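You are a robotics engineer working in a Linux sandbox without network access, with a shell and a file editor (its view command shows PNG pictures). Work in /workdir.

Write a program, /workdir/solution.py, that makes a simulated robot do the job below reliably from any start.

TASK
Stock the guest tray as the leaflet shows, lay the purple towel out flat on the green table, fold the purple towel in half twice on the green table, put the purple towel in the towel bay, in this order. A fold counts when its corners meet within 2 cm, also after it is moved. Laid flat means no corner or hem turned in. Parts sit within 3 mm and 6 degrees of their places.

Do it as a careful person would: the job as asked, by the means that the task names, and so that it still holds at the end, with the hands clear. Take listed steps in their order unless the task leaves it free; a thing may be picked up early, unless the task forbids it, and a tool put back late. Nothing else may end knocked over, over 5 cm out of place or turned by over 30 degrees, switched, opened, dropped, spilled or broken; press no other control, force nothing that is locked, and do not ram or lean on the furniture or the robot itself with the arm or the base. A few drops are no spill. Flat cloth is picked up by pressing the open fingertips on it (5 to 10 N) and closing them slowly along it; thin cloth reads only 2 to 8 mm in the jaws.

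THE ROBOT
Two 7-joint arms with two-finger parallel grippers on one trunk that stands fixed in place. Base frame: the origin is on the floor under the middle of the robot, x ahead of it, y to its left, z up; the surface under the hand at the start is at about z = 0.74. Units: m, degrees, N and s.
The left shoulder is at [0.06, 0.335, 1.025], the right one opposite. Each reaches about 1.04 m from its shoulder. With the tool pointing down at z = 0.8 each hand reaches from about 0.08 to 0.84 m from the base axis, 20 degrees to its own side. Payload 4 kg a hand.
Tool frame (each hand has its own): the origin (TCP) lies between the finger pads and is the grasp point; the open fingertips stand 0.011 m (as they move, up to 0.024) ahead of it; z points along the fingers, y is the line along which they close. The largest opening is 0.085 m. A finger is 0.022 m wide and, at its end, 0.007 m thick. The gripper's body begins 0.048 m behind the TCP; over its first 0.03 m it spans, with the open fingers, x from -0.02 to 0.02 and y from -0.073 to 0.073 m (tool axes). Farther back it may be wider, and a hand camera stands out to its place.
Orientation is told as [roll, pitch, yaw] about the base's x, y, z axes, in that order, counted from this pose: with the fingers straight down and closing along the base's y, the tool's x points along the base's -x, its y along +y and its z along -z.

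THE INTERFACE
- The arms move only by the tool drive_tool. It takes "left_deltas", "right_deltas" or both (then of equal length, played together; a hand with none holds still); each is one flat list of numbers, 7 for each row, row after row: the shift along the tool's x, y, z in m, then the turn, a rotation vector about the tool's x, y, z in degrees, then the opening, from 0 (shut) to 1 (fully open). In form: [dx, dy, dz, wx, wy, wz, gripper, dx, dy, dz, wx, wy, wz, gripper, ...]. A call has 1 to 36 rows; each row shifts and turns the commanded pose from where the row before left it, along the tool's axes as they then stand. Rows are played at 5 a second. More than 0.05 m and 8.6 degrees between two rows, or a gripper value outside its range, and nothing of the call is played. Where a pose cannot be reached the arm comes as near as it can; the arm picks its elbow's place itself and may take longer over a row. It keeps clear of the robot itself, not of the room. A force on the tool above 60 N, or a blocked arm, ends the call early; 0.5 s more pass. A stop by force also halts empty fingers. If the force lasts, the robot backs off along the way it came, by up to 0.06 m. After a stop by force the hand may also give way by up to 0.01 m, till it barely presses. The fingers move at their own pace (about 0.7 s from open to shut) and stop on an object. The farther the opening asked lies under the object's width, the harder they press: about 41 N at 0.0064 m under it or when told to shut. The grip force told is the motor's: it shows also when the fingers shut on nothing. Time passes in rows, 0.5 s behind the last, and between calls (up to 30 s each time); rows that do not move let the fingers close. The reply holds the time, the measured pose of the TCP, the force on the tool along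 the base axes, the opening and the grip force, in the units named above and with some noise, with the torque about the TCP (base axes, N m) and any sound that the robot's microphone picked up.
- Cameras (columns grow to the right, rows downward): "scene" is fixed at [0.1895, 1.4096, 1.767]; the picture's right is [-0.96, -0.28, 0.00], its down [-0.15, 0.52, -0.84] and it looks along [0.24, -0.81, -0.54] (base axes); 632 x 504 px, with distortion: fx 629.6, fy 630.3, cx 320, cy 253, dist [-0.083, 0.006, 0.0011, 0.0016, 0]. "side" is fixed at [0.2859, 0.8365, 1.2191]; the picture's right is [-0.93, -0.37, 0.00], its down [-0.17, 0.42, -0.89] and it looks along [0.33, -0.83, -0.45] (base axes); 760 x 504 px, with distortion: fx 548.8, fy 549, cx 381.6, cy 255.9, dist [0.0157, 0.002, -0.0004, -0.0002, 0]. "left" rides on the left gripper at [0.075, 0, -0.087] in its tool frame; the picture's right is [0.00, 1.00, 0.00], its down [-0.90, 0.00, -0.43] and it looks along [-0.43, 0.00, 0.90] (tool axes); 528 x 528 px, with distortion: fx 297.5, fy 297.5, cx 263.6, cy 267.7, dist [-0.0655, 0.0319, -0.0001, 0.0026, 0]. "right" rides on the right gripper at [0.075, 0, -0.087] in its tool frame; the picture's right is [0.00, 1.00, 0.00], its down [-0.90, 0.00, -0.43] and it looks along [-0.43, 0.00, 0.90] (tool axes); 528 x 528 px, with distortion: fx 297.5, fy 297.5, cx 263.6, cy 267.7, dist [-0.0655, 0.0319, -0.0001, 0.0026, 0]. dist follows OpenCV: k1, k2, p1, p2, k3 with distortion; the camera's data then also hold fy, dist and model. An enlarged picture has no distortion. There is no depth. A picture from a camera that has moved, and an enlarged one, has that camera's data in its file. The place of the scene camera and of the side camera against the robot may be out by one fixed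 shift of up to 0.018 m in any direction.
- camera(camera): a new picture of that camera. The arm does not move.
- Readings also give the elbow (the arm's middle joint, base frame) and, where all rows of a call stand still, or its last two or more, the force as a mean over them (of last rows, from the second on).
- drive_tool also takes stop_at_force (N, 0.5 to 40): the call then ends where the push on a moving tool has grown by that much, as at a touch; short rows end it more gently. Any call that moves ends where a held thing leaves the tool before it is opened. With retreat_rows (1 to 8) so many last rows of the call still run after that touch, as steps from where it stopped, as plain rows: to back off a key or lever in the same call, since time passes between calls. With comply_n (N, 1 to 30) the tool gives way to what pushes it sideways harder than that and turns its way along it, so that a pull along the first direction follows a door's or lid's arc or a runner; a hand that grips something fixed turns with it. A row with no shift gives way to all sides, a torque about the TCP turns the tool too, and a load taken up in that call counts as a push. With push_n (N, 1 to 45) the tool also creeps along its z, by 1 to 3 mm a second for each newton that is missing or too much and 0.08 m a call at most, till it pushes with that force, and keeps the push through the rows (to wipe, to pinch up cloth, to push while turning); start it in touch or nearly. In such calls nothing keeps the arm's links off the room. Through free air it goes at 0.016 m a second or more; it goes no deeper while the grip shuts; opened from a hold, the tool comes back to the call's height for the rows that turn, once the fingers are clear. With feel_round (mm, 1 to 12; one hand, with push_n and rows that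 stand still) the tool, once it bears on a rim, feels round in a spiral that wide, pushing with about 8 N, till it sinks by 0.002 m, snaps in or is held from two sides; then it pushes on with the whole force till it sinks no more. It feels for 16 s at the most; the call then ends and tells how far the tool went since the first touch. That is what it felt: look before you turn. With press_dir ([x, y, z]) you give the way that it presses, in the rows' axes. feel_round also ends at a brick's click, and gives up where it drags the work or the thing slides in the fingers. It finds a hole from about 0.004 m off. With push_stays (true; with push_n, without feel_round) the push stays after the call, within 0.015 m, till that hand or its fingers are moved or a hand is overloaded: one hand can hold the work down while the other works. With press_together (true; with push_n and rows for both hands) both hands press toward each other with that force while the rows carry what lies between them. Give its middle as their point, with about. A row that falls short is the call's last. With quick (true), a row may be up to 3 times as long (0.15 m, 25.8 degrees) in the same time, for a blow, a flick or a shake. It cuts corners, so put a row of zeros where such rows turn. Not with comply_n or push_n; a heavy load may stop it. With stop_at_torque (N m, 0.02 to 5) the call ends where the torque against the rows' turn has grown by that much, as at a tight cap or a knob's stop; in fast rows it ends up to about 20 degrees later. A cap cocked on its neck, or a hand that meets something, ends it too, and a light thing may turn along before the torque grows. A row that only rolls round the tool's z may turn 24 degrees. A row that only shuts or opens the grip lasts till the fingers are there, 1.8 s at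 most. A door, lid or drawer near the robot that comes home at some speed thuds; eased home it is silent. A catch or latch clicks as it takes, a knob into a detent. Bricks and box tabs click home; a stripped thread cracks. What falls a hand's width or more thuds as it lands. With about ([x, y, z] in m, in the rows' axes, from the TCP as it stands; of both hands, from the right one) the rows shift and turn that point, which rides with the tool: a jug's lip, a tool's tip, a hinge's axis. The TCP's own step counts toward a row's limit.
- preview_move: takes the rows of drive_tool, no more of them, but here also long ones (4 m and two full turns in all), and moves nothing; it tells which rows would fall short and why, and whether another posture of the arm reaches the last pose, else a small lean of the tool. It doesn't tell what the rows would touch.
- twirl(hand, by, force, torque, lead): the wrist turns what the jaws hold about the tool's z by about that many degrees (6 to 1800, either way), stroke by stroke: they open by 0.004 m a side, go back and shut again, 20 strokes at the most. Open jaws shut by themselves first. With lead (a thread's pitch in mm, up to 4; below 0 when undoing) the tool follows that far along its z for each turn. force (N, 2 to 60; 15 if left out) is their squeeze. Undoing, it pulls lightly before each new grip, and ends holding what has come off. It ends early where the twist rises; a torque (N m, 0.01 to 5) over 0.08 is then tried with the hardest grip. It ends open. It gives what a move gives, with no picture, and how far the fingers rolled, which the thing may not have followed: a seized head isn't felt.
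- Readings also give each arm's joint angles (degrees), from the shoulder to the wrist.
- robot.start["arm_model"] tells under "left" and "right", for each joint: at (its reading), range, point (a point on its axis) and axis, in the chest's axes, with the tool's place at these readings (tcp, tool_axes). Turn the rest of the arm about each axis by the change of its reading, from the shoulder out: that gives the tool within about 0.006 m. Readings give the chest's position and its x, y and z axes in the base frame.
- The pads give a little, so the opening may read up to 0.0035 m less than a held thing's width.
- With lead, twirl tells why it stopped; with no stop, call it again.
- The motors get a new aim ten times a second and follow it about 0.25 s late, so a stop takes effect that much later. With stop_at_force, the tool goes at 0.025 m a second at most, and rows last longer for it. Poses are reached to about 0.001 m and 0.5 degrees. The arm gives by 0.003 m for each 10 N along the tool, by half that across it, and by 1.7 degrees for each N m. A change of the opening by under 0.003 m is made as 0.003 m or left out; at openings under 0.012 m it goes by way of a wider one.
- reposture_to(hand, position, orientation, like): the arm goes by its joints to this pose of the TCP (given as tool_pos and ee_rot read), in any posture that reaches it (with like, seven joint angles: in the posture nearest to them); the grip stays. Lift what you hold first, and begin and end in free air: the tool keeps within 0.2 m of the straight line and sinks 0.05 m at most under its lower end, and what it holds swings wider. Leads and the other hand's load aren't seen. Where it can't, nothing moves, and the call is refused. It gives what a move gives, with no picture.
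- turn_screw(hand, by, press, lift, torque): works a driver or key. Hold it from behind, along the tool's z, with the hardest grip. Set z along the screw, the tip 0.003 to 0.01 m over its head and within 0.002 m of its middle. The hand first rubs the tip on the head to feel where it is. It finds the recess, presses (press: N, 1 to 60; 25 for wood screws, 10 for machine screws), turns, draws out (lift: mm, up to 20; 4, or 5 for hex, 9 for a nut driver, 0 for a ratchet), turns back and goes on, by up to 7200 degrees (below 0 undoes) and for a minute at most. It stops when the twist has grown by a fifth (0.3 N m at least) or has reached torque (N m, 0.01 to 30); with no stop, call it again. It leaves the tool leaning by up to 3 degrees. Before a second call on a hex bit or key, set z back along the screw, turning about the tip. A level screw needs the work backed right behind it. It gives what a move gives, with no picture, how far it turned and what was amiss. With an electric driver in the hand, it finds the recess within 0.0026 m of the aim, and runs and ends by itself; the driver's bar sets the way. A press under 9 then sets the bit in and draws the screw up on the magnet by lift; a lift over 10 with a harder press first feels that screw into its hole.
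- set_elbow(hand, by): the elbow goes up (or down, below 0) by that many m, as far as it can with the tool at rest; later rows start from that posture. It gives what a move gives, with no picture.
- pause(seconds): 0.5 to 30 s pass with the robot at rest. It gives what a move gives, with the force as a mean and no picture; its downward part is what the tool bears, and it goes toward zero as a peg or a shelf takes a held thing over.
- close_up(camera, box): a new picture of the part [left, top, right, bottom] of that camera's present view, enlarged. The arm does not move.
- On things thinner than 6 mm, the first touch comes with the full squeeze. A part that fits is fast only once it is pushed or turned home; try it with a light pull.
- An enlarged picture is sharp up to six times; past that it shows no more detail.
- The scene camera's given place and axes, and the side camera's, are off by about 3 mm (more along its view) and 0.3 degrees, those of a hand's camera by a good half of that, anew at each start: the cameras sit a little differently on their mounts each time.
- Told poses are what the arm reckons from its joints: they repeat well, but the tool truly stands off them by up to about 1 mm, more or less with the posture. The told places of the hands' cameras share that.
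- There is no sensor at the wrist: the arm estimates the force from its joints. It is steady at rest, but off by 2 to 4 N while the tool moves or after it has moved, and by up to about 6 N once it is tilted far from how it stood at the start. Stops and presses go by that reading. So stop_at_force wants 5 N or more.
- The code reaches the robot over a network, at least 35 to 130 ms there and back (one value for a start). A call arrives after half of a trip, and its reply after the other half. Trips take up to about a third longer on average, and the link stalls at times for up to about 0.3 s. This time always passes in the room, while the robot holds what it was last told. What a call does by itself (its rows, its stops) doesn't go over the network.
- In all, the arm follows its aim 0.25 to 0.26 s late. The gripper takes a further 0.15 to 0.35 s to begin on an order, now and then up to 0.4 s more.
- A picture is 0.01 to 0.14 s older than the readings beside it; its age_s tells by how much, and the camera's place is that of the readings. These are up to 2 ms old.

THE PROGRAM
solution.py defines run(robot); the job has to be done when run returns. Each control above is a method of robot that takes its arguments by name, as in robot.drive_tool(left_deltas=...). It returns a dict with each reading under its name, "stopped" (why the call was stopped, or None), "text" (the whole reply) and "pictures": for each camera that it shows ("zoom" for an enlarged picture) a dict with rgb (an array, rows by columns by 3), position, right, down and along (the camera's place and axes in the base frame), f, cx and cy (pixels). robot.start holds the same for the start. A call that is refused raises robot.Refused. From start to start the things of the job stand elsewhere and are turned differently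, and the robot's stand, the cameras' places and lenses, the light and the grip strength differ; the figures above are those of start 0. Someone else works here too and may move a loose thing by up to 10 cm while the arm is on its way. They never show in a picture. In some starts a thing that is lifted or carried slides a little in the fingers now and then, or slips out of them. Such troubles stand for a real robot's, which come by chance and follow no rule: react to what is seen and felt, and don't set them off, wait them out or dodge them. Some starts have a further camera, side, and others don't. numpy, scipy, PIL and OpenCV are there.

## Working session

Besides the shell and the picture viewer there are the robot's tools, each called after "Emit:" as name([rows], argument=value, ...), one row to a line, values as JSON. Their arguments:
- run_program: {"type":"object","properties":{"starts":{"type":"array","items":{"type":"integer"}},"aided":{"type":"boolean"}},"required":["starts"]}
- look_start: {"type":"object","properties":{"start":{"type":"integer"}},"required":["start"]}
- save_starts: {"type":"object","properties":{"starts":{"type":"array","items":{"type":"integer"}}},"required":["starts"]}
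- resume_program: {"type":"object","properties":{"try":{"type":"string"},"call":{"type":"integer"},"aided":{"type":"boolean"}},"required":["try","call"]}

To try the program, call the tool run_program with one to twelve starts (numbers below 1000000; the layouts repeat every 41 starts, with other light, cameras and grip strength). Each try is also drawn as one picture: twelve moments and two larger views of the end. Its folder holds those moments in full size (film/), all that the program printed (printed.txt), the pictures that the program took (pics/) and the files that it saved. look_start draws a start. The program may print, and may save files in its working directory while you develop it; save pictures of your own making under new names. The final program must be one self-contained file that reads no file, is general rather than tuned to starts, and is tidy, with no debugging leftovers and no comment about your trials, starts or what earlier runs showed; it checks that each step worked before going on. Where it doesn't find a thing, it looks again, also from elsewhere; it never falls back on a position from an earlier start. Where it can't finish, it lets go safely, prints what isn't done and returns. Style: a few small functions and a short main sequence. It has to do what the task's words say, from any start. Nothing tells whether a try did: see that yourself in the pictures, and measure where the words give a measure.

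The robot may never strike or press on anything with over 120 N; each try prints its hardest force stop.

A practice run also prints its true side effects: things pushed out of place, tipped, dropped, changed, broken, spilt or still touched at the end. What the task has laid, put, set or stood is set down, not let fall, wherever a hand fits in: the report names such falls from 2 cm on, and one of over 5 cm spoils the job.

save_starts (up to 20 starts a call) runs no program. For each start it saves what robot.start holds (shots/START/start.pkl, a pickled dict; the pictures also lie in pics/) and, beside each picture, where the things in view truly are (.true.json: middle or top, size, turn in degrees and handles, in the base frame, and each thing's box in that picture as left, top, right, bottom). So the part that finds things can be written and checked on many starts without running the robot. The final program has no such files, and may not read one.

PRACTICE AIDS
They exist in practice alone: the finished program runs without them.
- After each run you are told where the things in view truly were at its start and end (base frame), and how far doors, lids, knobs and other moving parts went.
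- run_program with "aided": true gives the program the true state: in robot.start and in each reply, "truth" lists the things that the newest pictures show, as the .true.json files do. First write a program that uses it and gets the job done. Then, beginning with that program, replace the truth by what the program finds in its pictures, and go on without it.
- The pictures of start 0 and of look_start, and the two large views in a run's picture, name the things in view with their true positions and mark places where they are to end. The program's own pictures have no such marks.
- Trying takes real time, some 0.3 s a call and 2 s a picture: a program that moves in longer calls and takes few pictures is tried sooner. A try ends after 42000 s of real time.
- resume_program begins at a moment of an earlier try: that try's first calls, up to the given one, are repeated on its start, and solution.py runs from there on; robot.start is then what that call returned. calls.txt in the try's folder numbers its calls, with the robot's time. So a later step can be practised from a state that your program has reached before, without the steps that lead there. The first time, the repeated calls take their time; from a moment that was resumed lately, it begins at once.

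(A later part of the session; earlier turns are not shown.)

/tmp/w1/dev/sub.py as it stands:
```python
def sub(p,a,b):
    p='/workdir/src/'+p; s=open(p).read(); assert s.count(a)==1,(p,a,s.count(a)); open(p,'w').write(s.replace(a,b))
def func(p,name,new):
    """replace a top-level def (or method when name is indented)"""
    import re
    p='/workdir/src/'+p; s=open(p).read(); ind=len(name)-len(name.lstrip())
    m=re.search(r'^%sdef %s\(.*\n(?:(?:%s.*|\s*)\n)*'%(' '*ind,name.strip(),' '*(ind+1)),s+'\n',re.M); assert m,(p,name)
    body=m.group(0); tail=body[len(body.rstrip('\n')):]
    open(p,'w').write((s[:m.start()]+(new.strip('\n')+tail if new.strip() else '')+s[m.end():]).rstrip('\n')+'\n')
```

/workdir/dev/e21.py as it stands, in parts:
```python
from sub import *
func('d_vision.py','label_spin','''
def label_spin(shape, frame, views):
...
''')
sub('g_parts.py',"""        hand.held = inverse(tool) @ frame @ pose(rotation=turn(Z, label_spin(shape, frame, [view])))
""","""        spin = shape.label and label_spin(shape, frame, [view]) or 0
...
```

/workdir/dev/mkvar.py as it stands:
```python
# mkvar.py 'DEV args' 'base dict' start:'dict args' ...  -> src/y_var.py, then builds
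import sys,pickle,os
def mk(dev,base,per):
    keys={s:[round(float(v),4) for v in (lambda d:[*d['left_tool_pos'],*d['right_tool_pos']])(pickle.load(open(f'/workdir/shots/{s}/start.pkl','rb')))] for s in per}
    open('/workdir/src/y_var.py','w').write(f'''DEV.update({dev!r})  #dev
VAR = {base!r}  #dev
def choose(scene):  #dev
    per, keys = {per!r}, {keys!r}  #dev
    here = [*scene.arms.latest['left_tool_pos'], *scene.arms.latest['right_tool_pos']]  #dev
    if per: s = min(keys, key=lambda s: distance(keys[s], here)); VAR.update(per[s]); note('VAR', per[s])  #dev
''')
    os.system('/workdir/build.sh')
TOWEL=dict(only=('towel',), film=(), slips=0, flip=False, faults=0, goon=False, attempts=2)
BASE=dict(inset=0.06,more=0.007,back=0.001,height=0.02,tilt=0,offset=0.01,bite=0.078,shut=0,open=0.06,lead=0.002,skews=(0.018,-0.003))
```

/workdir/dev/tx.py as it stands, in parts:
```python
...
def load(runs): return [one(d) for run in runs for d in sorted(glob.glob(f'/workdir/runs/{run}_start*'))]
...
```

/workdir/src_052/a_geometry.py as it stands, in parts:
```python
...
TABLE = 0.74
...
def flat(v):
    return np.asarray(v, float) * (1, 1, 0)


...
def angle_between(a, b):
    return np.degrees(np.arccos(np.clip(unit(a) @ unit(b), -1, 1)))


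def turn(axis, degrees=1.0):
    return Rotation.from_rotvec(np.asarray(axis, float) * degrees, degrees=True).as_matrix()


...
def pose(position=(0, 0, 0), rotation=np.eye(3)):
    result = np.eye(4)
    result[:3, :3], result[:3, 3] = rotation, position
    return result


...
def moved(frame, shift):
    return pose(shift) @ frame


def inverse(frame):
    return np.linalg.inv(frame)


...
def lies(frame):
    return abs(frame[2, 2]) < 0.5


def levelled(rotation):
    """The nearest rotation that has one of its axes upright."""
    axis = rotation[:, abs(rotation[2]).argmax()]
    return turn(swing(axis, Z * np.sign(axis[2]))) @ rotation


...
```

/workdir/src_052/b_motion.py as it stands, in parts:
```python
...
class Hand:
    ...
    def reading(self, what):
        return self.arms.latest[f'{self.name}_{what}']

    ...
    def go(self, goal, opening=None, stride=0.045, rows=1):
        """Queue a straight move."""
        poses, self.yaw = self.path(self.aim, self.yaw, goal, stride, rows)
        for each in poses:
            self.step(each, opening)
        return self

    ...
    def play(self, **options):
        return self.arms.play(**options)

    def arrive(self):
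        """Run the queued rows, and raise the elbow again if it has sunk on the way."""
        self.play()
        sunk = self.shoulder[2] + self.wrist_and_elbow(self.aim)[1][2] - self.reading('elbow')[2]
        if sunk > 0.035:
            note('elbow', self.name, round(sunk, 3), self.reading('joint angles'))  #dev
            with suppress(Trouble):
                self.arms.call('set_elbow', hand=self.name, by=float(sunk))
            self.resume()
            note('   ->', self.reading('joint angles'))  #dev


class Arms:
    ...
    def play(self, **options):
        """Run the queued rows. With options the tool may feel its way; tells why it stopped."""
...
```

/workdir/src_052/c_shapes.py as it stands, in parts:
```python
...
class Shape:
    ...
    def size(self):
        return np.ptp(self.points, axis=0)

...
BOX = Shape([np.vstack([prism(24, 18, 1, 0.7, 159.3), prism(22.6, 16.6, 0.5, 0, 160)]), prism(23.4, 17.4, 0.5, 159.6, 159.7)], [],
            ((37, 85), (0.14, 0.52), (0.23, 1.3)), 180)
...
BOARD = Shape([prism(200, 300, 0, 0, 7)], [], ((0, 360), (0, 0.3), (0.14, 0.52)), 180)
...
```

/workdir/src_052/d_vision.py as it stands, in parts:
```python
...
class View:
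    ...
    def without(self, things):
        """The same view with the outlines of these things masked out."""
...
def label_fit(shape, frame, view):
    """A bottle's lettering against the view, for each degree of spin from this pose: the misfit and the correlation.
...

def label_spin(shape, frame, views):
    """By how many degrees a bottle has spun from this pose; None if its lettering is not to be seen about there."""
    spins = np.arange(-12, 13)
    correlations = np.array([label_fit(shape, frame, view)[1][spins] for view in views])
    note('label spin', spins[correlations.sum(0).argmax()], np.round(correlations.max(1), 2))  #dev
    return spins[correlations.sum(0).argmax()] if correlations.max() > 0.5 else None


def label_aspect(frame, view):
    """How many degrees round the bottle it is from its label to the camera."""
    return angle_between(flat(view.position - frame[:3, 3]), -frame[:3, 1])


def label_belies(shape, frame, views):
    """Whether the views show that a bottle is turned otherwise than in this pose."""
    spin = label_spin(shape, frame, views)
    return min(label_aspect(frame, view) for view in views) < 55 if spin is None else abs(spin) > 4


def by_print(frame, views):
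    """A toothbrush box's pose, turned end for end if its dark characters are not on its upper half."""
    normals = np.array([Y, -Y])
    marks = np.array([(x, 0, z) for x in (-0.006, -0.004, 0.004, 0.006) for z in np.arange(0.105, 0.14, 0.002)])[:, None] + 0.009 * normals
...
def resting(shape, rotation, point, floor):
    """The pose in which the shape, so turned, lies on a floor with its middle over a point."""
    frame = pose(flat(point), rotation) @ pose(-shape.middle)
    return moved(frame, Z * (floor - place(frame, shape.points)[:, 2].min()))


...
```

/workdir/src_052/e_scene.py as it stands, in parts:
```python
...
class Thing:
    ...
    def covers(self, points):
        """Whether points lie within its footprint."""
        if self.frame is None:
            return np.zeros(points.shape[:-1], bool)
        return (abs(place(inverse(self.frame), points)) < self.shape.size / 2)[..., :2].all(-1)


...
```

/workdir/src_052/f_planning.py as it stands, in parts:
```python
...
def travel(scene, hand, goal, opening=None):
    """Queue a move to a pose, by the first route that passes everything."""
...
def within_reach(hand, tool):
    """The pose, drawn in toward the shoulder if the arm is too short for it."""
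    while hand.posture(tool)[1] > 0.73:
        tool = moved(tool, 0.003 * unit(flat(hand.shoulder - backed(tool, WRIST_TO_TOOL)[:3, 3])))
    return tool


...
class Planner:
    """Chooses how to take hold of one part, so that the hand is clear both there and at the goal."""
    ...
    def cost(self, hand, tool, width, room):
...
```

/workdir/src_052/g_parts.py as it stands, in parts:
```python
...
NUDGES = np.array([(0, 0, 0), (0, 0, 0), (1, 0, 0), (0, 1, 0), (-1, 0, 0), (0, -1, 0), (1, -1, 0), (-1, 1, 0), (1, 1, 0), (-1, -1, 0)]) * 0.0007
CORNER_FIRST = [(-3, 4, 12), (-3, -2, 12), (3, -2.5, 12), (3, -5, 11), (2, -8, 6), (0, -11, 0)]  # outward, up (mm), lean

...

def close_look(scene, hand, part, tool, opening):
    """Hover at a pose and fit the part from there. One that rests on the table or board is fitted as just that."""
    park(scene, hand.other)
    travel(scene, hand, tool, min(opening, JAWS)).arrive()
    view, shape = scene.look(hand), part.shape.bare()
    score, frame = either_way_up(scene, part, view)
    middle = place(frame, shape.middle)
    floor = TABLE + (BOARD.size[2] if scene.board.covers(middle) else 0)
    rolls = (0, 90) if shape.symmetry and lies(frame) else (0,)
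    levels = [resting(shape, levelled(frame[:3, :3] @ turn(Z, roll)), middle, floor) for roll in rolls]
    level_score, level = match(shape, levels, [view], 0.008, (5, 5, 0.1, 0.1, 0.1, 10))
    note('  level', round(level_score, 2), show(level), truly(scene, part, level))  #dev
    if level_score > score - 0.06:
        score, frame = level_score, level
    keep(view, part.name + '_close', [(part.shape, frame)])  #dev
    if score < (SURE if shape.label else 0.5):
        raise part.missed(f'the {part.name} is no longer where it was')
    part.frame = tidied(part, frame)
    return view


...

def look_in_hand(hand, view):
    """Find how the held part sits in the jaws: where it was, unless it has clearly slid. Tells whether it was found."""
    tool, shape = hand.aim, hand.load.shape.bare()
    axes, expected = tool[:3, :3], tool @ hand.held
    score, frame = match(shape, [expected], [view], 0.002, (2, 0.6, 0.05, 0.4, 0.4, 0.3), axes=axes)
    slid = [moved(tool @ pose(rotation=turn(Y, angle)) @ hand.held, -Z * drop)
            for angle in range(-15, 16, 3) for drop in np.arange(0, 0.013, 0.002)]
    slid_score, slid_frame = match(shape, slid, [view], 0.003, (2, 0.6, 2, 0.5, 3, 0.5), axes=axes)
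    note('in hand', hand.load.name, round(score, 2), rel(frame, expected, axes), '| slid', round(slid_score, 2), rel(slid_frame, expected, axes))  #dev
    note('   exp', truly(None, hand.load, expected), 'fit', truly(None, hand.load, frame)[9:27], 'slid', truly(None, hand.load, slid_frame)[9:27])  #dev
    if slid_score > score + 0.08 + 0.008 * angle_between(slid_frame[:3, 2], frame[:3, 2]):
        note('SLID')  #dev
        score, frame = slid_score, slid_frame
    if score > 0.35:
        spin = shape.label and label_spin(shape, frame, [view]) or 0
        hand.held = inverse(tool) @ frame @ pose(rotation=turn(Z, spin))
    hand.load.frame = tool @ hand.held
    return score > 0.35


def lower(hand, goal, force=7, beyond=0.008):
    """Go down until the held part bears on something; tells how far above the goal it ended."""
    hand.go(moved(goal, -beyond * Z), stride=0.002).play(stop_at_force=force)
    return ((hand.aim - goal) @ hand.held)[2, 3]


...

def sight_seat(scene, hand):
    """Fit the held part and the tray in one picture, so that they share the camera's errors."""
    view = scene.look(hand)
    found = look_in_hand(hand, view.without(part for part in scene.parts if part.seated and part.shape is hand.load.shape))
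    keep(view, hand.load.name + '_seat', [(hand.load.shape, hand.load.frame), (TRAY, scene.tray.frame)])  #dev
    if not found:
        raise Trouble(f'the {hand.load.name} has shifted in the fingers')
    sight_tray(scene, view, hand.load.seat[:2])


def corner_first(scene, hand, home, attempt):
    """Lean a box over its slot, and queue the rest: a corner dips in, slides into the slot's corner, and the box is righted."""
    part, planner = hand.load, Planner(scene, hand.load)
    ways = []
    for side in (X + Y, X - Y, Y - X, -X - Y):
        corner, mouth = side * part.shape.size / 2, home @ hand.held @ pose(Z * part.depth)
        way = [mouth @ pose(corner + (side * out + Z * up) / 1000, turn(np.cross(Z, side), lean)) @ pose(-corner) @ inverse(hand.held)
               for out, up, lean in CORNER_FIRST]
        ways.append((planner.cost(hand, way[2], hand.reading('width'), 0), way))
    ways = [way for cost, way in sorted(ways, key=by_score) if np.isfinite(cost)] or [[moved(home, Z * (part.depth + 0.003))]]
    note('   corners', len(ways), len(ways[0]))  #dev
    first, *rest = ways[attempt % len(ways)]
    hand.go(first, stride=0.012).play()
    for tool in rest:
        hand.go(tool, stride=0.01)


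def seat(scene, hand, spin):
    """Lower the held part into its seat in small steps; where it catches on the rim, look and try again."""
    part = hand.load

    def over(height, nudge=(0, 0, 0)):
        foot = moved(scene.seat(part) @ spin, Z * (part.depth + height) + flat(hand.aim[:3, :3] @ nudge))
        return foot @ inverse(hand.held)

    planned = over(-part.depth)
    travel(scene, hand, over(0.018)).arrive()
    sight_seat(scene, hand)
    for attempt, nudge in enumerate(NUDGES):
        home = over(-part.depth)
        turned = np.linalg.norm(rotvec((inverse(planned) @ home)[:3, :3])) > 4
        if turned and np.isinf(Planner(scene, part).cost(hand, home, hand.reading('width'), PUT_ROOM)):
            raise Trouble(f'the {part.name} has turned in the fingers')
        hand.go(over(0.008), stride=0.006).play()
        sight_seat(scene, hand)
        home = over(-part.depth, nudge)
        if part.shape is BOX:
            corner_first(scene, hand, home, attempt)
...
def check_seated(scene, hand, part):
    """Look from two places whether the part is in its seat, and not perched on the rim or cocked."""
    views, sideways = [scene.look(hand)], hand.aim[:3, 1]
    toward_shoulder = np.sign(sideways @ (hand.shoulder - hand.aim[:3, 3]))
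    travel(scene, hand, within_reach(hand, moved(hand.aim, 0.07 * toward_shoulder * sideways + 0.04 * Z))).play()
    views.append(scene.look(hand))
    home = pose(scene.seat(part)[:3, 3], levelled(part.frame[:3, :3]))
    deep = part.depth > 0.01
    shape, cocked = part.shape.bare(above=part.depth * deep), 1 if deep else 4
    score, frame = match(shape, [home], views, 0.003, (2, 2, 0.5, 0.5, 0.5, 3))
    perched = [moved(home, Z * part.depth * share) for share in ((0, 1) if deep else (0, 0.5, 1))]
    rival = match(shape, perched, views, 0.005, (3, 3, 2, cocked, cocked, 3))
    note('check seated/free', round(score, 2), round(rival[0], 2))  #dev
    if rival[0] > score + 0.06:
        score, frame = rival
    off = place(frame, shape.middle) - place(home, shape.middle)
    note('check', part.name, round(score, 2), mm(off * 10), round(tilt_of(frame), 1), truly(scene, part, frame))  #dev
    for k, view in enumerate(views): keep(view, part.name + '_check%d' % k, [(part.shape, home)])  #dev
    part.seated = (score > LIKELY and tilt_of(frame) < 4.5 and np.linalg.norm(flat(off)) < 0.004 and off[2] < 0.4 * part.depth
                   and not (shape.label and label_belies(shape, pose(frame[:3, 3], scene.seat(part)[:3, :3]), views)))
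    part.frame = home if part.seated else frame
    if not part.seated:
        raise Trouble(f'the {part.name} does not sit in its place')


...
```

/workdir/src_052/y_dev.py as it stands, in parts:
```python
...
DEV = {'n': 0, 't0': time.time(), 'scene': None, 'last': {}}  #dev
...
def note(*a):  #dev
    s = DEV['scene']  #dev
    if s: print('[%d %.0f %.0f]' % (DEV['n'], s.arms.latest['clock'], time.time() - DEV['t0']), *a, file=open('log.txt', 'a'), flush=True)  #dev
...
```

```bash
cd /workdir; grep -n "toothbrush\|lowered\|again\|SLID\|Trouble\|corners" runs/052_start229/log.txt | cut -c1-230 | head -130
```

```text
5:[14 14 75] update toothbrush box 0.85 [745.2 345.9 745.9] yaw 91.2 tilt 1.2
6:[14 14 77] update toothbrush box 0.81 [740.3 404.1 746.9] yaw 94.2 tilt 0.3
23:[31 58 272] Trouble: Trouble('stopped in row 8 (right hand): the held thing left the tool; the commanded pose is now the measured one')
27:[45 74 326] update toothbrush box 1.01 [736.6 343.  745.6] yaw 93.2 tilt 2.3
28:[45 74 327] update toothbrush box 1.02 [740.3 404.3 747.2] yaw 92.8 tilt 0.3
53:[70 131 591] lowered cup 1.3 [-0.  -0.2 -1.3] r[0.3 0.2 0.3] [-0.5, -1.1, -0.1] [0.5, 65.4, -22.4, 41.7, 30.3, 64.0, 139.6]
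68:[93 170 685] Trouble: Trouble('stopped in row 7 (right hand): the held thing left the tool; the commanded pose is now the measured one')
71:[107 187 724] update toothbrush box 0.98 [736.1 343.2 746.3] yaw 93.8 tilt 2.1
72:[107 187 725] update toothbrush box 0.95 [747.  411.5 753. ] yaw 91.2 tilt 6.2
95:[131 234 851] lowered lid -1.1 [-1.4 -0.3  1.6] r[ 0.1 -0.4  0.1] [-0.7, -1.9, 0.3] [-1.0, 63.8, -29.4, 40.8, 37.1, 67.8, 137.7]
98:[136 238 861] relay toothbrush box left 1.34 [500. 124. 740.] yaw 90.0 tilt 0.0 grip [  6.  -0. 149.] yaw -0.0 tilt 165.0
99:[139 249 882] close toothbrush box [[0.78, 0.78]] [740.7 339.9 746. ] yaw 91.5 tilt 1.3
101:[139 249 882] Trouble: Trouble('the toothbrush box lies otherwise than it seemed')
104:[154 272 934] update toothbrush box 1.01 [736.4 343.8 746. ] yaw 91.2 tilt 2.1
105:[154 272 934] update toothbrush box 1.02 [747.9 409.  749.2] yaw 91.8 tilt 4.1
110:[154 272 936] relay toothbrush box left 3.45 [500. 120. 740.] yaw 90.0 tilt 0.0 grip [  0.    5.9 148.5] yaw -90.0 tilt 165.0
111:[157 282 956] close toothbrush box [[0.92, 0.92]] [743.4 343.8 749.7] yaw 91.5 tilt 0.0
113:[160 287 967] grip toothbrush box 0.024 0.0237 14.4 [ 0.3 -0.2 -0.4] r[0.2 0.1 0.1] [0.1, 46.6, 2.7, 65.7, -2.3, 52.7, 1.3]
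114:[162 294 998] in hand toothbrush box 0.69 [ 0.2  0.4 -0. ] r[-0.2  0.3 -0. ] | slid 0.73 [ 0.7  0.4 -1.2] r[-0.2  0.1 -0. ]
117:[165 299 1011] seat toothbrush box 1.71 grip [  0.    5.9 148.5] yaw 90.0 tilt 165.0
118:[168 308 1032] close toothbrush box [[0.91, 0.91]] [498.3 118.7 739.9] yaw 90.3 tilt 0.2
120:[171 313 1044] grip toothbrush box 0.024 0.0237 13.6 [ 0.1 -0.6 -0.8] r[ 0.3 -0.1 -0.1] [33.4, 49.3, -37.7, 72.3, 46.0, 64.5, 101.7]
121:[174 322 1072] in hand toothbrush box 0.75 [-1.4 -0.6  0. ] r[ 0.1 -0.1 -0. ] | slid 0.93 [ 0.8 -0.6  4.2] r[ 0.2  0.7 -0. ]
123:[174 322 1072] SLID
125:[176 324 1077] in hand toothbrush box 0.92 [-0.2 -0.   0.1] r[0. 0. 0.] | slid 0.92 [-0.1  0.   0.1] r[-0.  0.  0.]
128:[176 324 1077]    corners 1 6
129:[178 331 1107] lowered toothbrush box -1.2 [0.  0.5 1.2] r[-0.1 -0.1 -0.1] [-1.5, -2.2, 3.1] [-13.2, 61.4, -41.0, 44.6, 41.3, 68.1, 158.0]
131:[183 335 1123] check toothbrush box 0.88 [1, -1, -1] 0.3 
132:[183 335 1123] relay toothbrush box left 0.24 [500. 120. 740.] yaw 90.0 tilt 0.0 grip [  0.    0.  149.4] yaw 180.0 tilt 180.0
133:[186 341 1135] close toothbrush box [[0.91, 0.91]] [741.8 406.7 749.2] yaw 91.0 tilt 1.6
135:[188 345 1144] close toothbrush box [[0.89, 0.89]] [741.4 404.  749.6] yaw 91.8 tilt 0.1
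137:[191 351 1156] grip toothbrush box 0.024 0.0237 14.4 [-0.2  0.2 -0.7] r[-0.1  0.1 -0.4] [0.5, 47.1, 15.8, 65.6, -16.7, 54.1, 14.8]
138:[193 357 1176] in hand toothbrush box 0.73 [ 0.4 -0.   0. ] r[-0.   0.3  0. ] | slid 0.77 [ 0.6 -0.  -0.3] r[-0.   0.2 -0. ]
141:[196 362 1188] seat toothbrush box 4.77 grip [  0.    5.9 148.5] yaw -90.0 tilt 165.0
142:[199 372 1210] close toothbrush box [[0.89, 0.89]] [500.3 119.8 742.2] yaw 89.4 tilt 0.2
144:[202 378 1222] grip toothbrush box 0.024 0.0237 14.7 [0.4 0.3 0.3] r[ 0.5 -0.2  0.1] [66.3, 45.5, 28.9, 73.9, -11.9, 54.1, -41.1]
145:[205 389 1255] in hand toothbrush box 0.68 [ 0.3 -0.1  0.1] r[-0. -0.  0.] | slid 0.77 [-2.3 -0.4  6. ] r[-0.   0.5 -0. ]
147:[205 389 1255] SLID
149:[207 390 1260] in hand toothbrush box 0.79 [ 0.3 -0.1  0. ] r[0.  0.1 0. ] | slid 0.79 [ 1. -0. -2.] r[-0.  -0.1  0. ]
152:[207 390 1260]    corners 2 6
153:[209 396 1278] lowered toothbrush box 18.1 [  6.    3.2 -17.3] r[2.7 3.5 0.7] [-1.1, -0.8, 0.3] [1.0, 53.7, 24.9, 50.4, -27.4, 62.6, 14.0]
154:[211 397 1283] in hand toothbrush box 0.74 [0.9 0.5 0.1] r[-0.1  0.5 -0. ] | slid 0.77 [-2.1  0.3 -1.2] r[-0.1 -0.8  0. ]
157:[211 397 1283]    corners 2 6
158:[213 402 1299] lowered toothbrush box 17.5 [  4.    0.9 -17.1] r[-3.2  2.8 -0.7] [-1.2, -1.4, 1.3] [6.1, 55.2, 27.9, 47.5, -22.1, 64.6, 8.1]
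159:[215 404 1306] in hand toothbrush box 0.66 [ 0.3 -0.2  0.2] r[ 0. -0. -0.] | slid 0.74 [-5.7 -1.3 -1.6] r[ 0.3 -2.3  0. ]
162:[215 404 1306]    corners 2 6
163:[217 408 1318] lowered toothbrush box 19.4 [  4.4  -0.4 -19.3] r[6.9 7.1 1.2] [0.2, 1.1, 0.9] [-2.7, 49.5, 19.7, 59.7, -29.9, 55.2, 20.0]
164:[219 410 1326] in hand toothbrush box 0.61 [ 0.3 -0.5  0.2] r[0.1 0.  0.1] | slid 0.72 [-7.8 -0.5 -1.8] r[ 0.1 -3.1  0.1]
167:[219 410 1326]    corners 2 6
168:[221 415 1343] lowered toothbrush box 16.3 [  3.8  -3.3 -15.8] r[-0.5  1.1  0.1] [-2.2, 0.6, 2.2] [2.2, 57.3, 24.6, 41.4, -22.3, 69.5, 7.8]
169:[223 417 1349] in hand toothbrush box 0.53 [1.8 0.4 0.4] r[ 0.1  0.4 -0. ] | slid 0.59 [-11.7  -0.2  -3.6] r[ 0.1 -4.8 -0.1]
172:[223 417 1349]    corners 2 6
173:[225 422 1366] lowered toothbrush box 17.1 [  4.3   0.9 -16.6] r[2.6 2.5 0.5] [-0.6, -0.1, 2.3] [-0.3, 55.1, 21.9, 46.2, -23.7, 66.1, 11.2]
174:[227 424 1372] in hand toothbrush box 0.48 [1.4 1.9 0.4] r[-0.   0.3  0. ] | slid 0.66 [-15.8  -0.1  -5.6] r[-0.  -6.6  0. ]
176:[227 424 1372] SLID
178:[227 424 1372]    corners 2 6
179:[229 427 1382] lowered toothbrush box 20.4 [  7.4  -1.  -19.8] r[-8.9  9.3 -3.5] [0.2, -0.8, 4.0] [18.2, 46.4, 31.4, 74.7, -17.5, 35.3, 6.4]
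180:[231 430 1391] in hand toothbrush box 0.64 [-1.4 -0.2 -0. ] r[ 0.1 -0.3  0. ] | slid 0.7 [-1.3 -0.5 -0.9] r[ 0.  -0.5  0. ]
183:[231 430 1392]    corners 2 6
184:[233 434 1409] lowered toothbrush box 17.6 [  6.4   0.9 -16.5] r[3.6 4.3 1.4] [-0.9, -1.6, 2.3] [0.4, 48.1, 19.7, 64.0, -26.9, 47.5, 17.3]
185:[235 436 1416] in hand toothbrush box 0.66 [ 1.8 -0.9  0.6] r[ 0.   0.5 -0. ] | slid 0.66 [ 2.  -0.9  0.5] r[ 0.   0.5 -0. ]
188:[235 436 1416]    corners 2 6
189:[237 442 1435] lowered toothbrush box 16.3 [  7.1  -2.3 -14.8] r[-0.3  1.2 -0.5] [0.2, -1.7, 2.4] [3.7, 52.0, 22.6, 54.9, -21.5, 55.4, 10.7]
190:[239 443 1441] in hand toothbrush box 0.58 [ 1.2 -0.1  0.5] r[-0.   0.3 -0. ] | slid 0.58 [-7.4  0.  -4.1] r[ 0.  -3.5 -0. ]
193:[239 443 1441]    corners 2 6
194:[241 448 1456] lowered toothbrush box 17.3 [  4.4   1.3 -17.1] r[4.  4.  1.3] [-0.2, 0.0, 2.1] [-1.0, 48.5, 18.1, 62.6, -25.4, 49.1, 16.8]
195:[243 449 1463] in hand toothbrush box 0.48 [ 1.2 -0.7  0.6] r[-0.   0.3 -0. ] | slid 0.5 [-30.1   0.1  -8.1] r[  0.  -10.8  -0. ]
198:[243 449 1463]    corners 2 6
199:[245 454 1480] lowered toothbrush box 16.0 [  4.6  -1.7 -15.4] r[-1.2  1.5 -0.9] [0.0, 0.2, -0.1] [4.2, 51.4, 21.8, 56.0, -19.4, 54.8, 9.6]
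200:[245 454 1480] Trouble: Trouble('the toothbrush box would not go into its seat')
201:[249 465 1513] in hand toothbrush box 0.42 [ 1.  -0.3  0.4] r[ 0.  0. -0.] | slid 0.63 [-29.8   2.6 -10.3] r[ -0. -12.   0.]
203:[249 465 1513] SLID
207:[267 490 1576] update toothbrush box 1.01 [511.1 119.5 739.6] yaw 90.3 tilt 0.4
212:[267 490 1578] seat toothbrush box 4.77 grip [  0.    5.9 148.5] yaw -90.0 tilt 165.0
213:[269 499 1595] close toothbrush box [[0.89, 0.89]] [497.8 111.9 744. ] yaw 91.1 tilt 6.5
215:[272 504 1605] grip toothbrush box 0.024 0.0237 13.9 [-0.4 -0.3 -0.1] r[-0.1  0.  -0.1] [70.0, 48.7, 39.4, 71.9, -22.0, 56.8, -32.4]
216:[275 515 1639] in hand toothbrush box 0.62 [ 0.7 -1.2  0.2] r[ 0.  0. -0.] | slid 0.81 [-2.3 -0.7  7.5] r[0.  0.9 0.1]
218:[275 515 1639] SLID
220:[277 516 1643] in hand toothbrush box 0.8 [-0.2 -0.1  0.1] r[0. 0. 0.] | slid 0.8 [-0.1 -0.2 -0.3] r[ 0.1 -0.1  0.1]
223:[277 516 1643]    corners 2 6
224:[279 522 1664] lowered toothbrush box 16.9 [  4.2   0.4 -16.4] r[ 0.1  0.1 -0.1] [-0.2, -0.6, 1.9] [4.2, 59.5, 35.9, 38.9, -33.3, 73.6, 11.8]
225:[281 524 1670] in hand toothbrush box 0.61 [1.6 0.7 0.5] r[-0.1  0.4 -0. ] | slid 0.73 [-4.3  0.8 -2.5] r[-0.2 -2.3 -0. ]
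227:[281 524 1670] SLID
229:[281 524 1670]    corners 2 6
230:[283 529 1688] lowered toothbrush box 19.5 [  6.2   1.  -18.5] r[-4.3  4.4 -1.1] [-0.6, -1.1, 0.9] [12.5, 52.6, 37.1, 58.0, -30.1, 56.3, 13.7]
231:[285 531 1695] in hand toothbrush box 0.73 [1.3 0.2 0.3] r[-0.   0.3 -0. ] | slid 0.74 [-3.7 -0.8 -1.2] r[ 0.2 -1.6  0. ]
234:[285 531 1695]    corners 2 6
235:[287 535 1711] lowered toothbrush box 20.1 [  4.7   0.1 -20. ] r[6.1 6.1 1.9] [-1.6, 0.6, 2.0] [1.9, 49.6, 28.4, 62.1, -37.8, 54.7, 23.9]
236:[289 537 1718] in hand toothbrush box 0.7 [-0.7 -0.3 -0.1] r[-0.  -0.1 -0. ] | slid 0.72 [-6.  -0.9 -1.7] r[ 0.  -2.2  0. ]
239:[289 537 1718]    corners 2 6
240:[291 543 1738] lowered toothbrush box 17.9 [  5.2  -2.4 -17.2] r[-2.   2.6 -0.5] [-1.6, -1.0, 0.8] [8.5, 53.8, 33.4, 52.9, -29.1, 60.8, 12.9]
241:[293 544 1745] in hand toothbrush box 0.6 [ 0.3 -0.1  0. ] r[ 0.1 -0.2  0. ] | slid 0.7 [-7.9 -1.1 -2.3] r[ 0.2 -3.3  0.1]
244:[293 544 1745]    corners 2 6
245:[295 548 1759] lowered toothbrush box 20.3 [  5.5   1.6 -20.2] r[7.  7.7 2.4] [1.3, -0.8, 2.4] [0.0, 47.3, 24.7, 66.8, -37.5, 50.0, 26.1]
246:[297 551 1769] in hand toothbrush box 0.64 [1.  0.5 0.2] r[-0.   0.4  0. ] | slid 0.7 [-8.4 -0.6 -3.2] r[ 0.1 -3.4  0. ]
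249:[297 551 1769]    corners 2 6
250:[299 556 1786] lowered toothbrush box 18.5 [  5.6  -1.4 -17.8] r[-4.   4.3 -1.2] [-0.1, -0.8, 2.5] [10.8, 52.1, 32.7, 57.3, -25.8, 56.2, 11.4]
251:[301 558 1793] in hand toothbrush box 0.54 [1.6 0.6 0.2] r[-0.1  0.4 -0. ] | slid 0.61 [-12.8  -1.2   0. ] r[ 0.1 -3.9  0. ]
254:[301 558 1793]    corners 2 6
255:[303 563 1809] lowered toothbrush box 19.3 [  4.9   1.5 -19.1] r[5.2 5.5 1.6] [-0.2, -2.0, 1.3] [0.9, 49.9, 25.0, 60.0, -32.7, 55.3, 20.2]
256:[305 564 1817] in hand toothbrush box 0.51 [1.1 0.8 0.3] r[-0.  -0.3 -0. ] | slid 0.61 [-15.4  -1.1  -5.3] r[ 0.1 -6.1  0. ]
259:[305 564 1817]    corners 2 6
260:[307 569 1834] lowered toothbrush box 18.9 [  5.2  -2.3 -18.5] r[-4.1  4.4 -1.7] [-1.4, -0.6, 2.7] [10.5, 51.1, 30.6, 58.7, -23.8, 55.0, 10.9]
261:[309 571 1841] in hand toothbrush box 0.44 [-1.5  0.6 -0.1] r[-0.1 -0.  -0. ] | slid 0.59 [-15.9  -1.8  -4.6] r[-0.1 -5.5 -0. ]
263:[309 571 1841] SLID
265:[309 571 1841]    corners 2 6
266:[311 576 1862] lowered toothbrush box 16.3 [  5.6   2.3 -15.3] r[-0.2  0.1  0.3] [-1.0, -0.3, 2.0] [4.9, 52.2, 27.3, 55.8, -27.3, 55.4, 13.8]
267:[313 578 1868] in hand toothbrush box 0.63 [1.2 0.9 0.5] r[-0.   0.1 -0. ] | slid 0.67 [-6.6 -0.1 -1.3] r[-0.  -2.6 -0. ]
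270:[313 578 1868]    corners 2 6
271:[315 583 1888] lowered toothbrush box 16.3 [  7.5  -1.5 -14.6] r[-1.   1.9 -0.8] [-0.2, 1.5, 1.9] [6.6, 50.3, 26.4, 60.4, -25.6, 50.7, 13.9]
272:[315 583 1888] Trouble: Trouble('the toothbrush box would not go into its seat')
273:[319 594 1922] in hand toothbrush box 0.43 [2.  1.4 0.7] r[ 0. -0.  0.] | slid 0.63 [-21.8  -2.  -10.2] r[-0.  -9.1  0. ]
275:[319 594 1922] SLID
279:[337 619 1983] update toothbrush box 0.95 [490.3  63.6 740. ] yaw 90.5 tilt 0.3
284:[337 619 1984] seat toothbrush box 4.75 grip [  0.    5.9 148.5] yaw -90.0 tilt 165.0
287:[341 629 2003] close toothbrush box [[0.89, 0.89]] [476.4  54.3 743.7] yaw 91.1 tilt 6.9
289:[344 634 2014] grip toothbrush box 0.024 0.0237 15.0 [ 0.1 -0.1 -1. ] r[0.2 0.  0.1] [61.7, 38.8, 22.1, 85.2, -4.3, 47.3, -42.5]
290:[347 644 2046] in hand toothbrush box 0.77 [ 0.2 -0.4  0. ] r[-0.1  0.1  0. ] | slid 0.8 [-0.6 -0.4  2.4] r[-0.1  0.6  0. ]
293:[349 646 2051] in hand toothbrush box 0.76 [0.1 0.2 0. ] r[-0.1  0.1  0. ] | slid 0.8 [-0.5  0.1  1.7] r[-0.1  0.4  0. ]
296:[349 646 2051]    corners 2 6
297:[351 654 2082] lowered toothbrush box 2.2 [ 2.7 -0.2 -1.5] r[-0.1  0.6 -0. ] [-0.1, -0.2, 2.9] [1.1, 57.2, 21.1, 44.9, -20.3, 64.9, 8.3]
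298:[352 655 2090]   again 2.2
300:[357 660 2107] check toothbrush box 0.83 [3, 7, 0] 0.1 
306:[364 676 2144] Trouble: Trouble('stopped in row 8 (left hand): the held thing left the tool; the commanded pose is now the measured one')
326:[397 739 2321] SLID
331:[402 745 2341] lowered soap dish -1.2 [-0.7 -0.   1.2] r[ 0.2 -0.5  0.2] [0.2, -1.1, 2.1] [-2.3, 68.3, -25.5, 41.7, 24.9, 73.1, 158.5]
347:[426 788 2482] SLID
349:[426 788 2482] Trouble: Trouble('the soap has turned in the fingers')
364:[454 834 2629] SLID
369:[459 841 2656] lowered soap -1.3 [-1.1  0.2  1.2] r[-0.  -0.2  0.2] [-2.2, -0.5, 1.1] [-2.4, 71.9, -32.1, 32.3, 29.9, 82.8, 159.2]
```

```bash
cd /workdir; ls runs/052_start208 | head -20; cat dev/tx.py; cat dev/mkres.py
```

```text
calls.txt
film
film.png
log.txt
pics
printed.txt
s014.pkl
solution.py
t253_look.jpg
t261_look.jpg
t270_look.jpg
t282_look.jpg
t297_look.jpg
t308_stowed.jpg
v016_cup_close.pkl
v021_cup_relay.pkl
v027_cup_close.pkl
v032_cup_seat.pkl
v034_cup_seat.pkl
v042_cup_check0.pkl
# towel experiments, one line a try. Offsets in mm (toward near edge, toward open end) from corner C
import sys,re,glob,numpy as np
def events(d):
    T=open(d+'/log.txt').read(); L=T.split('\n'); ev=[]
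    for a,b in zip(L,L[1:]):
        m=re.search(r'\[(\d+) .*TOWEL (\w+)',a)
        if m and 'true' in b: ev.append((m.group(2),np.array(eval(re.search(r'true (\[\[.*\]\])',b).group(1)),float),a,int(m.group(1))))
    return T,ev
def rel(q,o,ref=None): return (q[:,:2]-(q[2,:2] if ref is None else ref))@np.array([[o[1],-o[0]],o]).T
def worst(q):
    D=np.linalg.norm(q[:,None]-q[None],axis=-1); return max(D[0,1],D[2,3],D[0,3],D[1,2]),D.max()
s=lambda q,k=(0,1,3):' '.join('%3d,%3d'%tuple(np.round(q[i])) for i in k)
def one(d):
    T,ev=events(d); r=dict(name=d.split('/')[-1].replace('_start','_'),var=(re.findall(r'VAR (.*)',T) or [''])[0].replace("'",'').replace(': ','=').replace('0.0','.0'),draws=sum(e[0]=='laid' for e in ev),trouble=len(re.findall('Trouble:',T)))
    m=re.findall(r'AIM (\[\[.*\]\]) (\w)\w* (\S+)',T); t=[i for i,e in enumerate(ev) if e[0]=='turned']
    if m and len(t)>1:
        p=np.array(eval(m[-1][0]),float)[:,:2]; o=(p[1]-p[0])/np.linalg.norm(p[1]-p[0]); i=t[-1]; c0=ev[i-2][1]
        r.update(hand=m[-1][1]+m[-1][2],strip=np.vstack([rel(c0,o,c0[1,:2])[:1],rel(c0,o)[3:]]),w=re.findall(r"', ([0-9.]+)",ev[i-1][2])[0])
        mid=(p[2]+p[3]+o*45)/2; r['aim']=rel(np.array([c0[1,:2]-2*o*((c0[1,:2]-mid)@o)+(p[3]-p[2])-o*((p[3]-p[2])@o)]),o,c0[2,:2])[0]
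        r['fold']=rel(ev[i+1][1],o); r['z']=ev[i+1][1][:,2]-740
    m=re.findall(r'outward \[(.*)\]',T); st=[e for e in ev if e[0]=='stowed']
    if m and st: r['bay']=rel(st[-1][1],np.array(list(map(float,m[-1].split())))[:2]); r['zb']=st[-1][1][:,2]-745
    return r
def load(runs): return [one(d) for run in runs for d in sorted(glob.glob(f'/workdir/runs/{run}_start*'))]
if __name__=='__main__':
    for r in load(sys.argv[1:]):
        print(r['name'].ljust(7),'d%d T%d'%(r['draws'],r['trouble']),end=' ')
        if 'fold' in r: print(r['hand'].ljust(3),'AB,DC',s(r['strip'],(0,1)),'| aim',s([r['aim']],(0,)),'| ABD',s(r['fold']),'zB%3d'%r['z'][1],'[%2d %2d]'%worst(r['fold']),end=' ')
        if 'bay' in r: print('| bay',s(r['bay']),'zB%3d'%r['zb'][1],'[%2d %2d]'%worst(r['bay']),end=' ')
        print(r['var'])
# solution.py for resume_program: restores a dumped scene and runs a body
import pickle,base64,glob,zlib
from mkvar import *
def res(run,body,var,dev={}):
    mk(dict(TOWEL,**dev),var,{})
    s=pickle.load(open(sorted(glob.glob(f'/workdir/runs/{run}/s0*.pkl'))[0],'rb')); s.pop('all'); s.pop('latest')
    blob=base64.b64encode(zlib.compress(pickle.dumps(s))).decode()
    open('/workdir/solution.py','a').write('''
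import base64,zlib
def run(robot):
    d=pickle.loads(zlib.decompress(base64.b64decode(%r)))
    arms=Arms.__new__(Arms); arms.robot=robot; arms.latest=robot.start if 'left_tool_pos' in robot.start else robot.pause(seconds=0.5)
    arms.left,arms.right=arms.hands=Hand(arms,'left',1),Hand(arms,'right',-1)
    scene=sc=Scene(arms); watch(sc)
    for t,(n,F,lost,seated) in zip([sc.tray,sc.board,sc.leaflet,*sc.parts],d['things']):
        t.frame,t.lost=F,lost
        if seated is not None: t.seated=seated
    sc.holders=[Thing('holder',HOLDER,F) for F in d['holders']]
    N=GRID.shape[0]*GRID.shape[1]; sc.table,sc.bare,sc.towel=[np.unpackbits(m)[:N].reshape(GRID.shape[:2])>0 for m in d['maps']]
    sc.mounts={h:d['mounts'][h.name] for h in sc.arms.hands}; sc.balances={h:d['balances'][h.name] for h in sc.arms.hands}
    sc.towel=away_from(arms.right.aim[:3,3]/2+arms.left.aim[:3,3]/2)<0.08
    %s
''' % (blob,body))
```

```bash
cd /workdir/dev; cat > e53.py <<'EOF'
from sub import *
func('d_vision.py','label_spin','''
def label_aspect(frame, view):
    """How many degrees round the bottle it is from its label to the camera."""
    return angle_between(flat(view.position - frame[:3, 3]), -frame[:3, 1])


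def label_spin(shape, frame, views):
    """By how many degrees a bottle has spun from this pose; None if its lettering is not to be seen about there."""
    spins = np.arange(-12, 13)
    facing = [view for view in views if label_aspect(frame, view) < 65]
    correlations = np.array([label_fit(shape, frame, view)[1][spins] for view in facing])
    if facing: note('label spin', spins[correlations.sum(0).argmax()], np.round(correlations.max(1), 2), [round(label_aspect(frame, view)) for view in views])  #dev
    return spins[correlations.sum(0).argmax()] if facing and correlations.max() > 0.5 else None
''')
s=open('../src/d_vision.py').read()
a='''def label_aspect(frame, view):
    """How many degrees round the bottle it is from its label to the camera."""
    return angle_between(flat(view.position - frame[:3, 3]), -frame[:3, 1])


'''
i=s.rindex(a); open('../src/d_vision.py','w').write(s[:i]+s[i+len(a):])

sub('g_parts.py','''    travel(scene, hand, within_reach(hand, moved(hand.aim, 0.07 * toward_shoulder * sideways + 0.04 * Z))).play()
''','''    with suppress(Trouble):
        travel(scene, hand, within_reach(hand, moved(hand.aim, 0.07 * toward_shoulder * sideways + 0.04 * Z))).play()
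''')
sub('g_parts.py','''    floor = TABLE + (BOARD.size[2] if scene.board.covers(middle) else 0)
    rolls = (0, 90) if shape.symmetry and lies(frame) else (0,)
    levels = [resting(shape, levelled(frame[:3, :3] @ turn(Z, roll)), middle, floor) for roll in rolls]
''','''    floor = floor_under(scene, part, middle)
    rolls = (0, 90) if shape.symmetry and lies(frame) else (0,)
    levels = [resting(shape, levelled(frame[:3, :3] @ turn(Z, roll)), middle, floor) for roll in rolls]
''')
sub('g_parts.py','''def close_look(scene, hand, part, tool, opening):
    """Hover at a pose and fit the part from there. One that rests on the table or board is fitted as just that."""
''','''def floor_under(scene, part, point):
    """The height of what the part stands on there: its seat, the board or the table."""
    seat = scene.seat(part)[:3, 3]
    if part.depth > DEEP and np.linalg.norm(flat(point - seat)) < 0.012:
        return seat[2]
    return TABLE + (BOARD.size[2] if scene.board.covers(point) else 0)


def close_look(scene, hand, part, tool, opening):
    """Hover at a pose and fit the part from there. One that rests level on a floor is fitted as just that."""
''')
sub('g_parts.py','deep = part.depth > 0.01\n','deep = part.depth > DEEP\n')
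sub('g_parts.py','''CORNER_FIRST = [''','''DEEP = 0.01  # a seat this deep holds its part upright
CORNER_FIRST = [''')
sub('g_parts.py','''def look_in_hand(hand, view):
    """Find how the held part sits in the jaws: where it was, unless it has clearly slid. Tells whether it was found."""
''','''def look_in_hand(hand, view, doubt=0.08):
    """Find how the held part sits in the jaws: as before, unless it has slid beyond doubt. Tells whether it was found."""
''')
sub('g_parts.py','if slid_score > score + 0.08 + 0.008 * angle_between(slid_frame[:3, 2], frame[:3, 2]):','if slid_score > score + doubt * (1 + angle_between(slid_frame[:3, 2], frame[:3, 2]) / 10):')
sub('g_parts.py','''def sight_seat(scene, hand):''','''def sight_seat(scene, hand, doubt=0.08):''')
sub('g_parts.py','''    found = look_in_hand(hand, view.without(part for part in scene.parts if part.seated and part.shape is hand.load.shape))
''','''    twins = [part for part in scene.parts if part.seated and part.shape is hand.load.shape]
    found = look_in_hand(hand, view.without(twins), doubt)
''')
func('g_parts.py','corner_first','''
def corner_first(scene, hand, home, attempt):
    """Lean a box over its slot, and queue the rest: a corner dips in, slides into the slot's corner, and the box is righted.

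    After a failed attempt the depth of the dip is felt for. Tells how much higher than expected it was found.
    """
    part, planner = hand.load, Planner(scene, hand.load)
    ways = []
    for side in (X + Y, X - Y, Y - X, -X - Y):
        corner, mouth = side * part.shape.size / 2, home @ hand.held @ pose(Z * part.depth)
        boxes = [mouth @ pose(corner + (side * out + Z * up) / 1000, turn(np.cross(Z, side), lean)) @ pose(-corner)
                 for out, up, lean in CORNER_FIRST]
        way = [box @ inverse(hand.held) for box in boxes]
        ways.append((planner.cost(hand, way[2], hand.reading('width'), 0), way))
    ways = [way for cost, way in sorted(ways, key=by_score) if np.isfinite(cost)]
    note('   corners', len(ways))  #dev
    if not ways:
        hand.go(moved(home, Z * (part.depth + 0.003)), stride=0.012).play()
        return 0
    first, *rest = ways[attempt % len(ways)]
    hand.go(first, stride=0.012).play()
    error = lower(hand, rest[0], 5) + 0.001 if attempt else 0
    if attempt: note('   felt', round(error * 1000, 1), hand.reading('force'))  #dev
    for tool in rest:
        hand.go(moved(tool, Z * error), stride=0.01)
    return error
''')
sub('g_parts.py','''    for attempt, nudge in enumerate(NUDGES):
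''','''    for attempt, nudge in enumerate(NUDGES[:5] if part.shape is BOX else NUDGES):
''')
sub('g_parts.py','''        sight_seat(scene, hand)
        home = over(-part.depth, nudge)
        if part.shape is BOX:
            corner_first(scene, hand, home, attempt)
''','''        sight_seat(scene, hand, 0.03 if attempt and part.shape is BOX else 0.08)
        if part.shape is BOX and attempt == 0 and DEV.get('boxerr'): e = DEV['boxerr'].pop(0); DEV['boxerr'].append(e); hand.held = inverse(hand.aim) @ moved(hand.aim @ hand.held, Z * e); note('INJECT height', e)  #dev
        home = over(-part.depth, nudge)
        if part.shape is BOX:
            home = moved(home, Z * corner_first(scene, hand, home, attempt))
''')
EOF
python3 e53.py; cd ..; ./build.sh; sed -n '195,212p' runs/052_start229/calls.txt | cut -c1-150; ls runs/052_start229/*.pkl | grep "/s"
```

```text
2099 solution.py
195 360.7 s drive_tool
196 361.7 s drive_tool
197 367.2 s drive_tool
198 372.2 s drive_tool
199 372.2 s camera
200 373.6 s drive_tool
201 376.2 s drive_tool
202 378.2 s drive_tool
203 387.1 s drive_tool
204 389.1 s drive_tool
205 389.2 s camera
206 390.5 s drive_tool
207 390.6 s camera
208 392.4 s drive_tool
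209 395.5 s drive_tool
210 397.1 s drive_tool
211 397.2 s camera
212 399.0 s drive_tool
runs/052_start229/s014.pkl
runs/052_start229/s045.pkl
runs/052_start229/s107.pkl
runs/052_start229/s154.pkl
runs/052_start229/s267.pkl
runs/052_start229/s337.pkl
runs/052_start229/s378.pkl
runs/052_start229/s446.pkl
```

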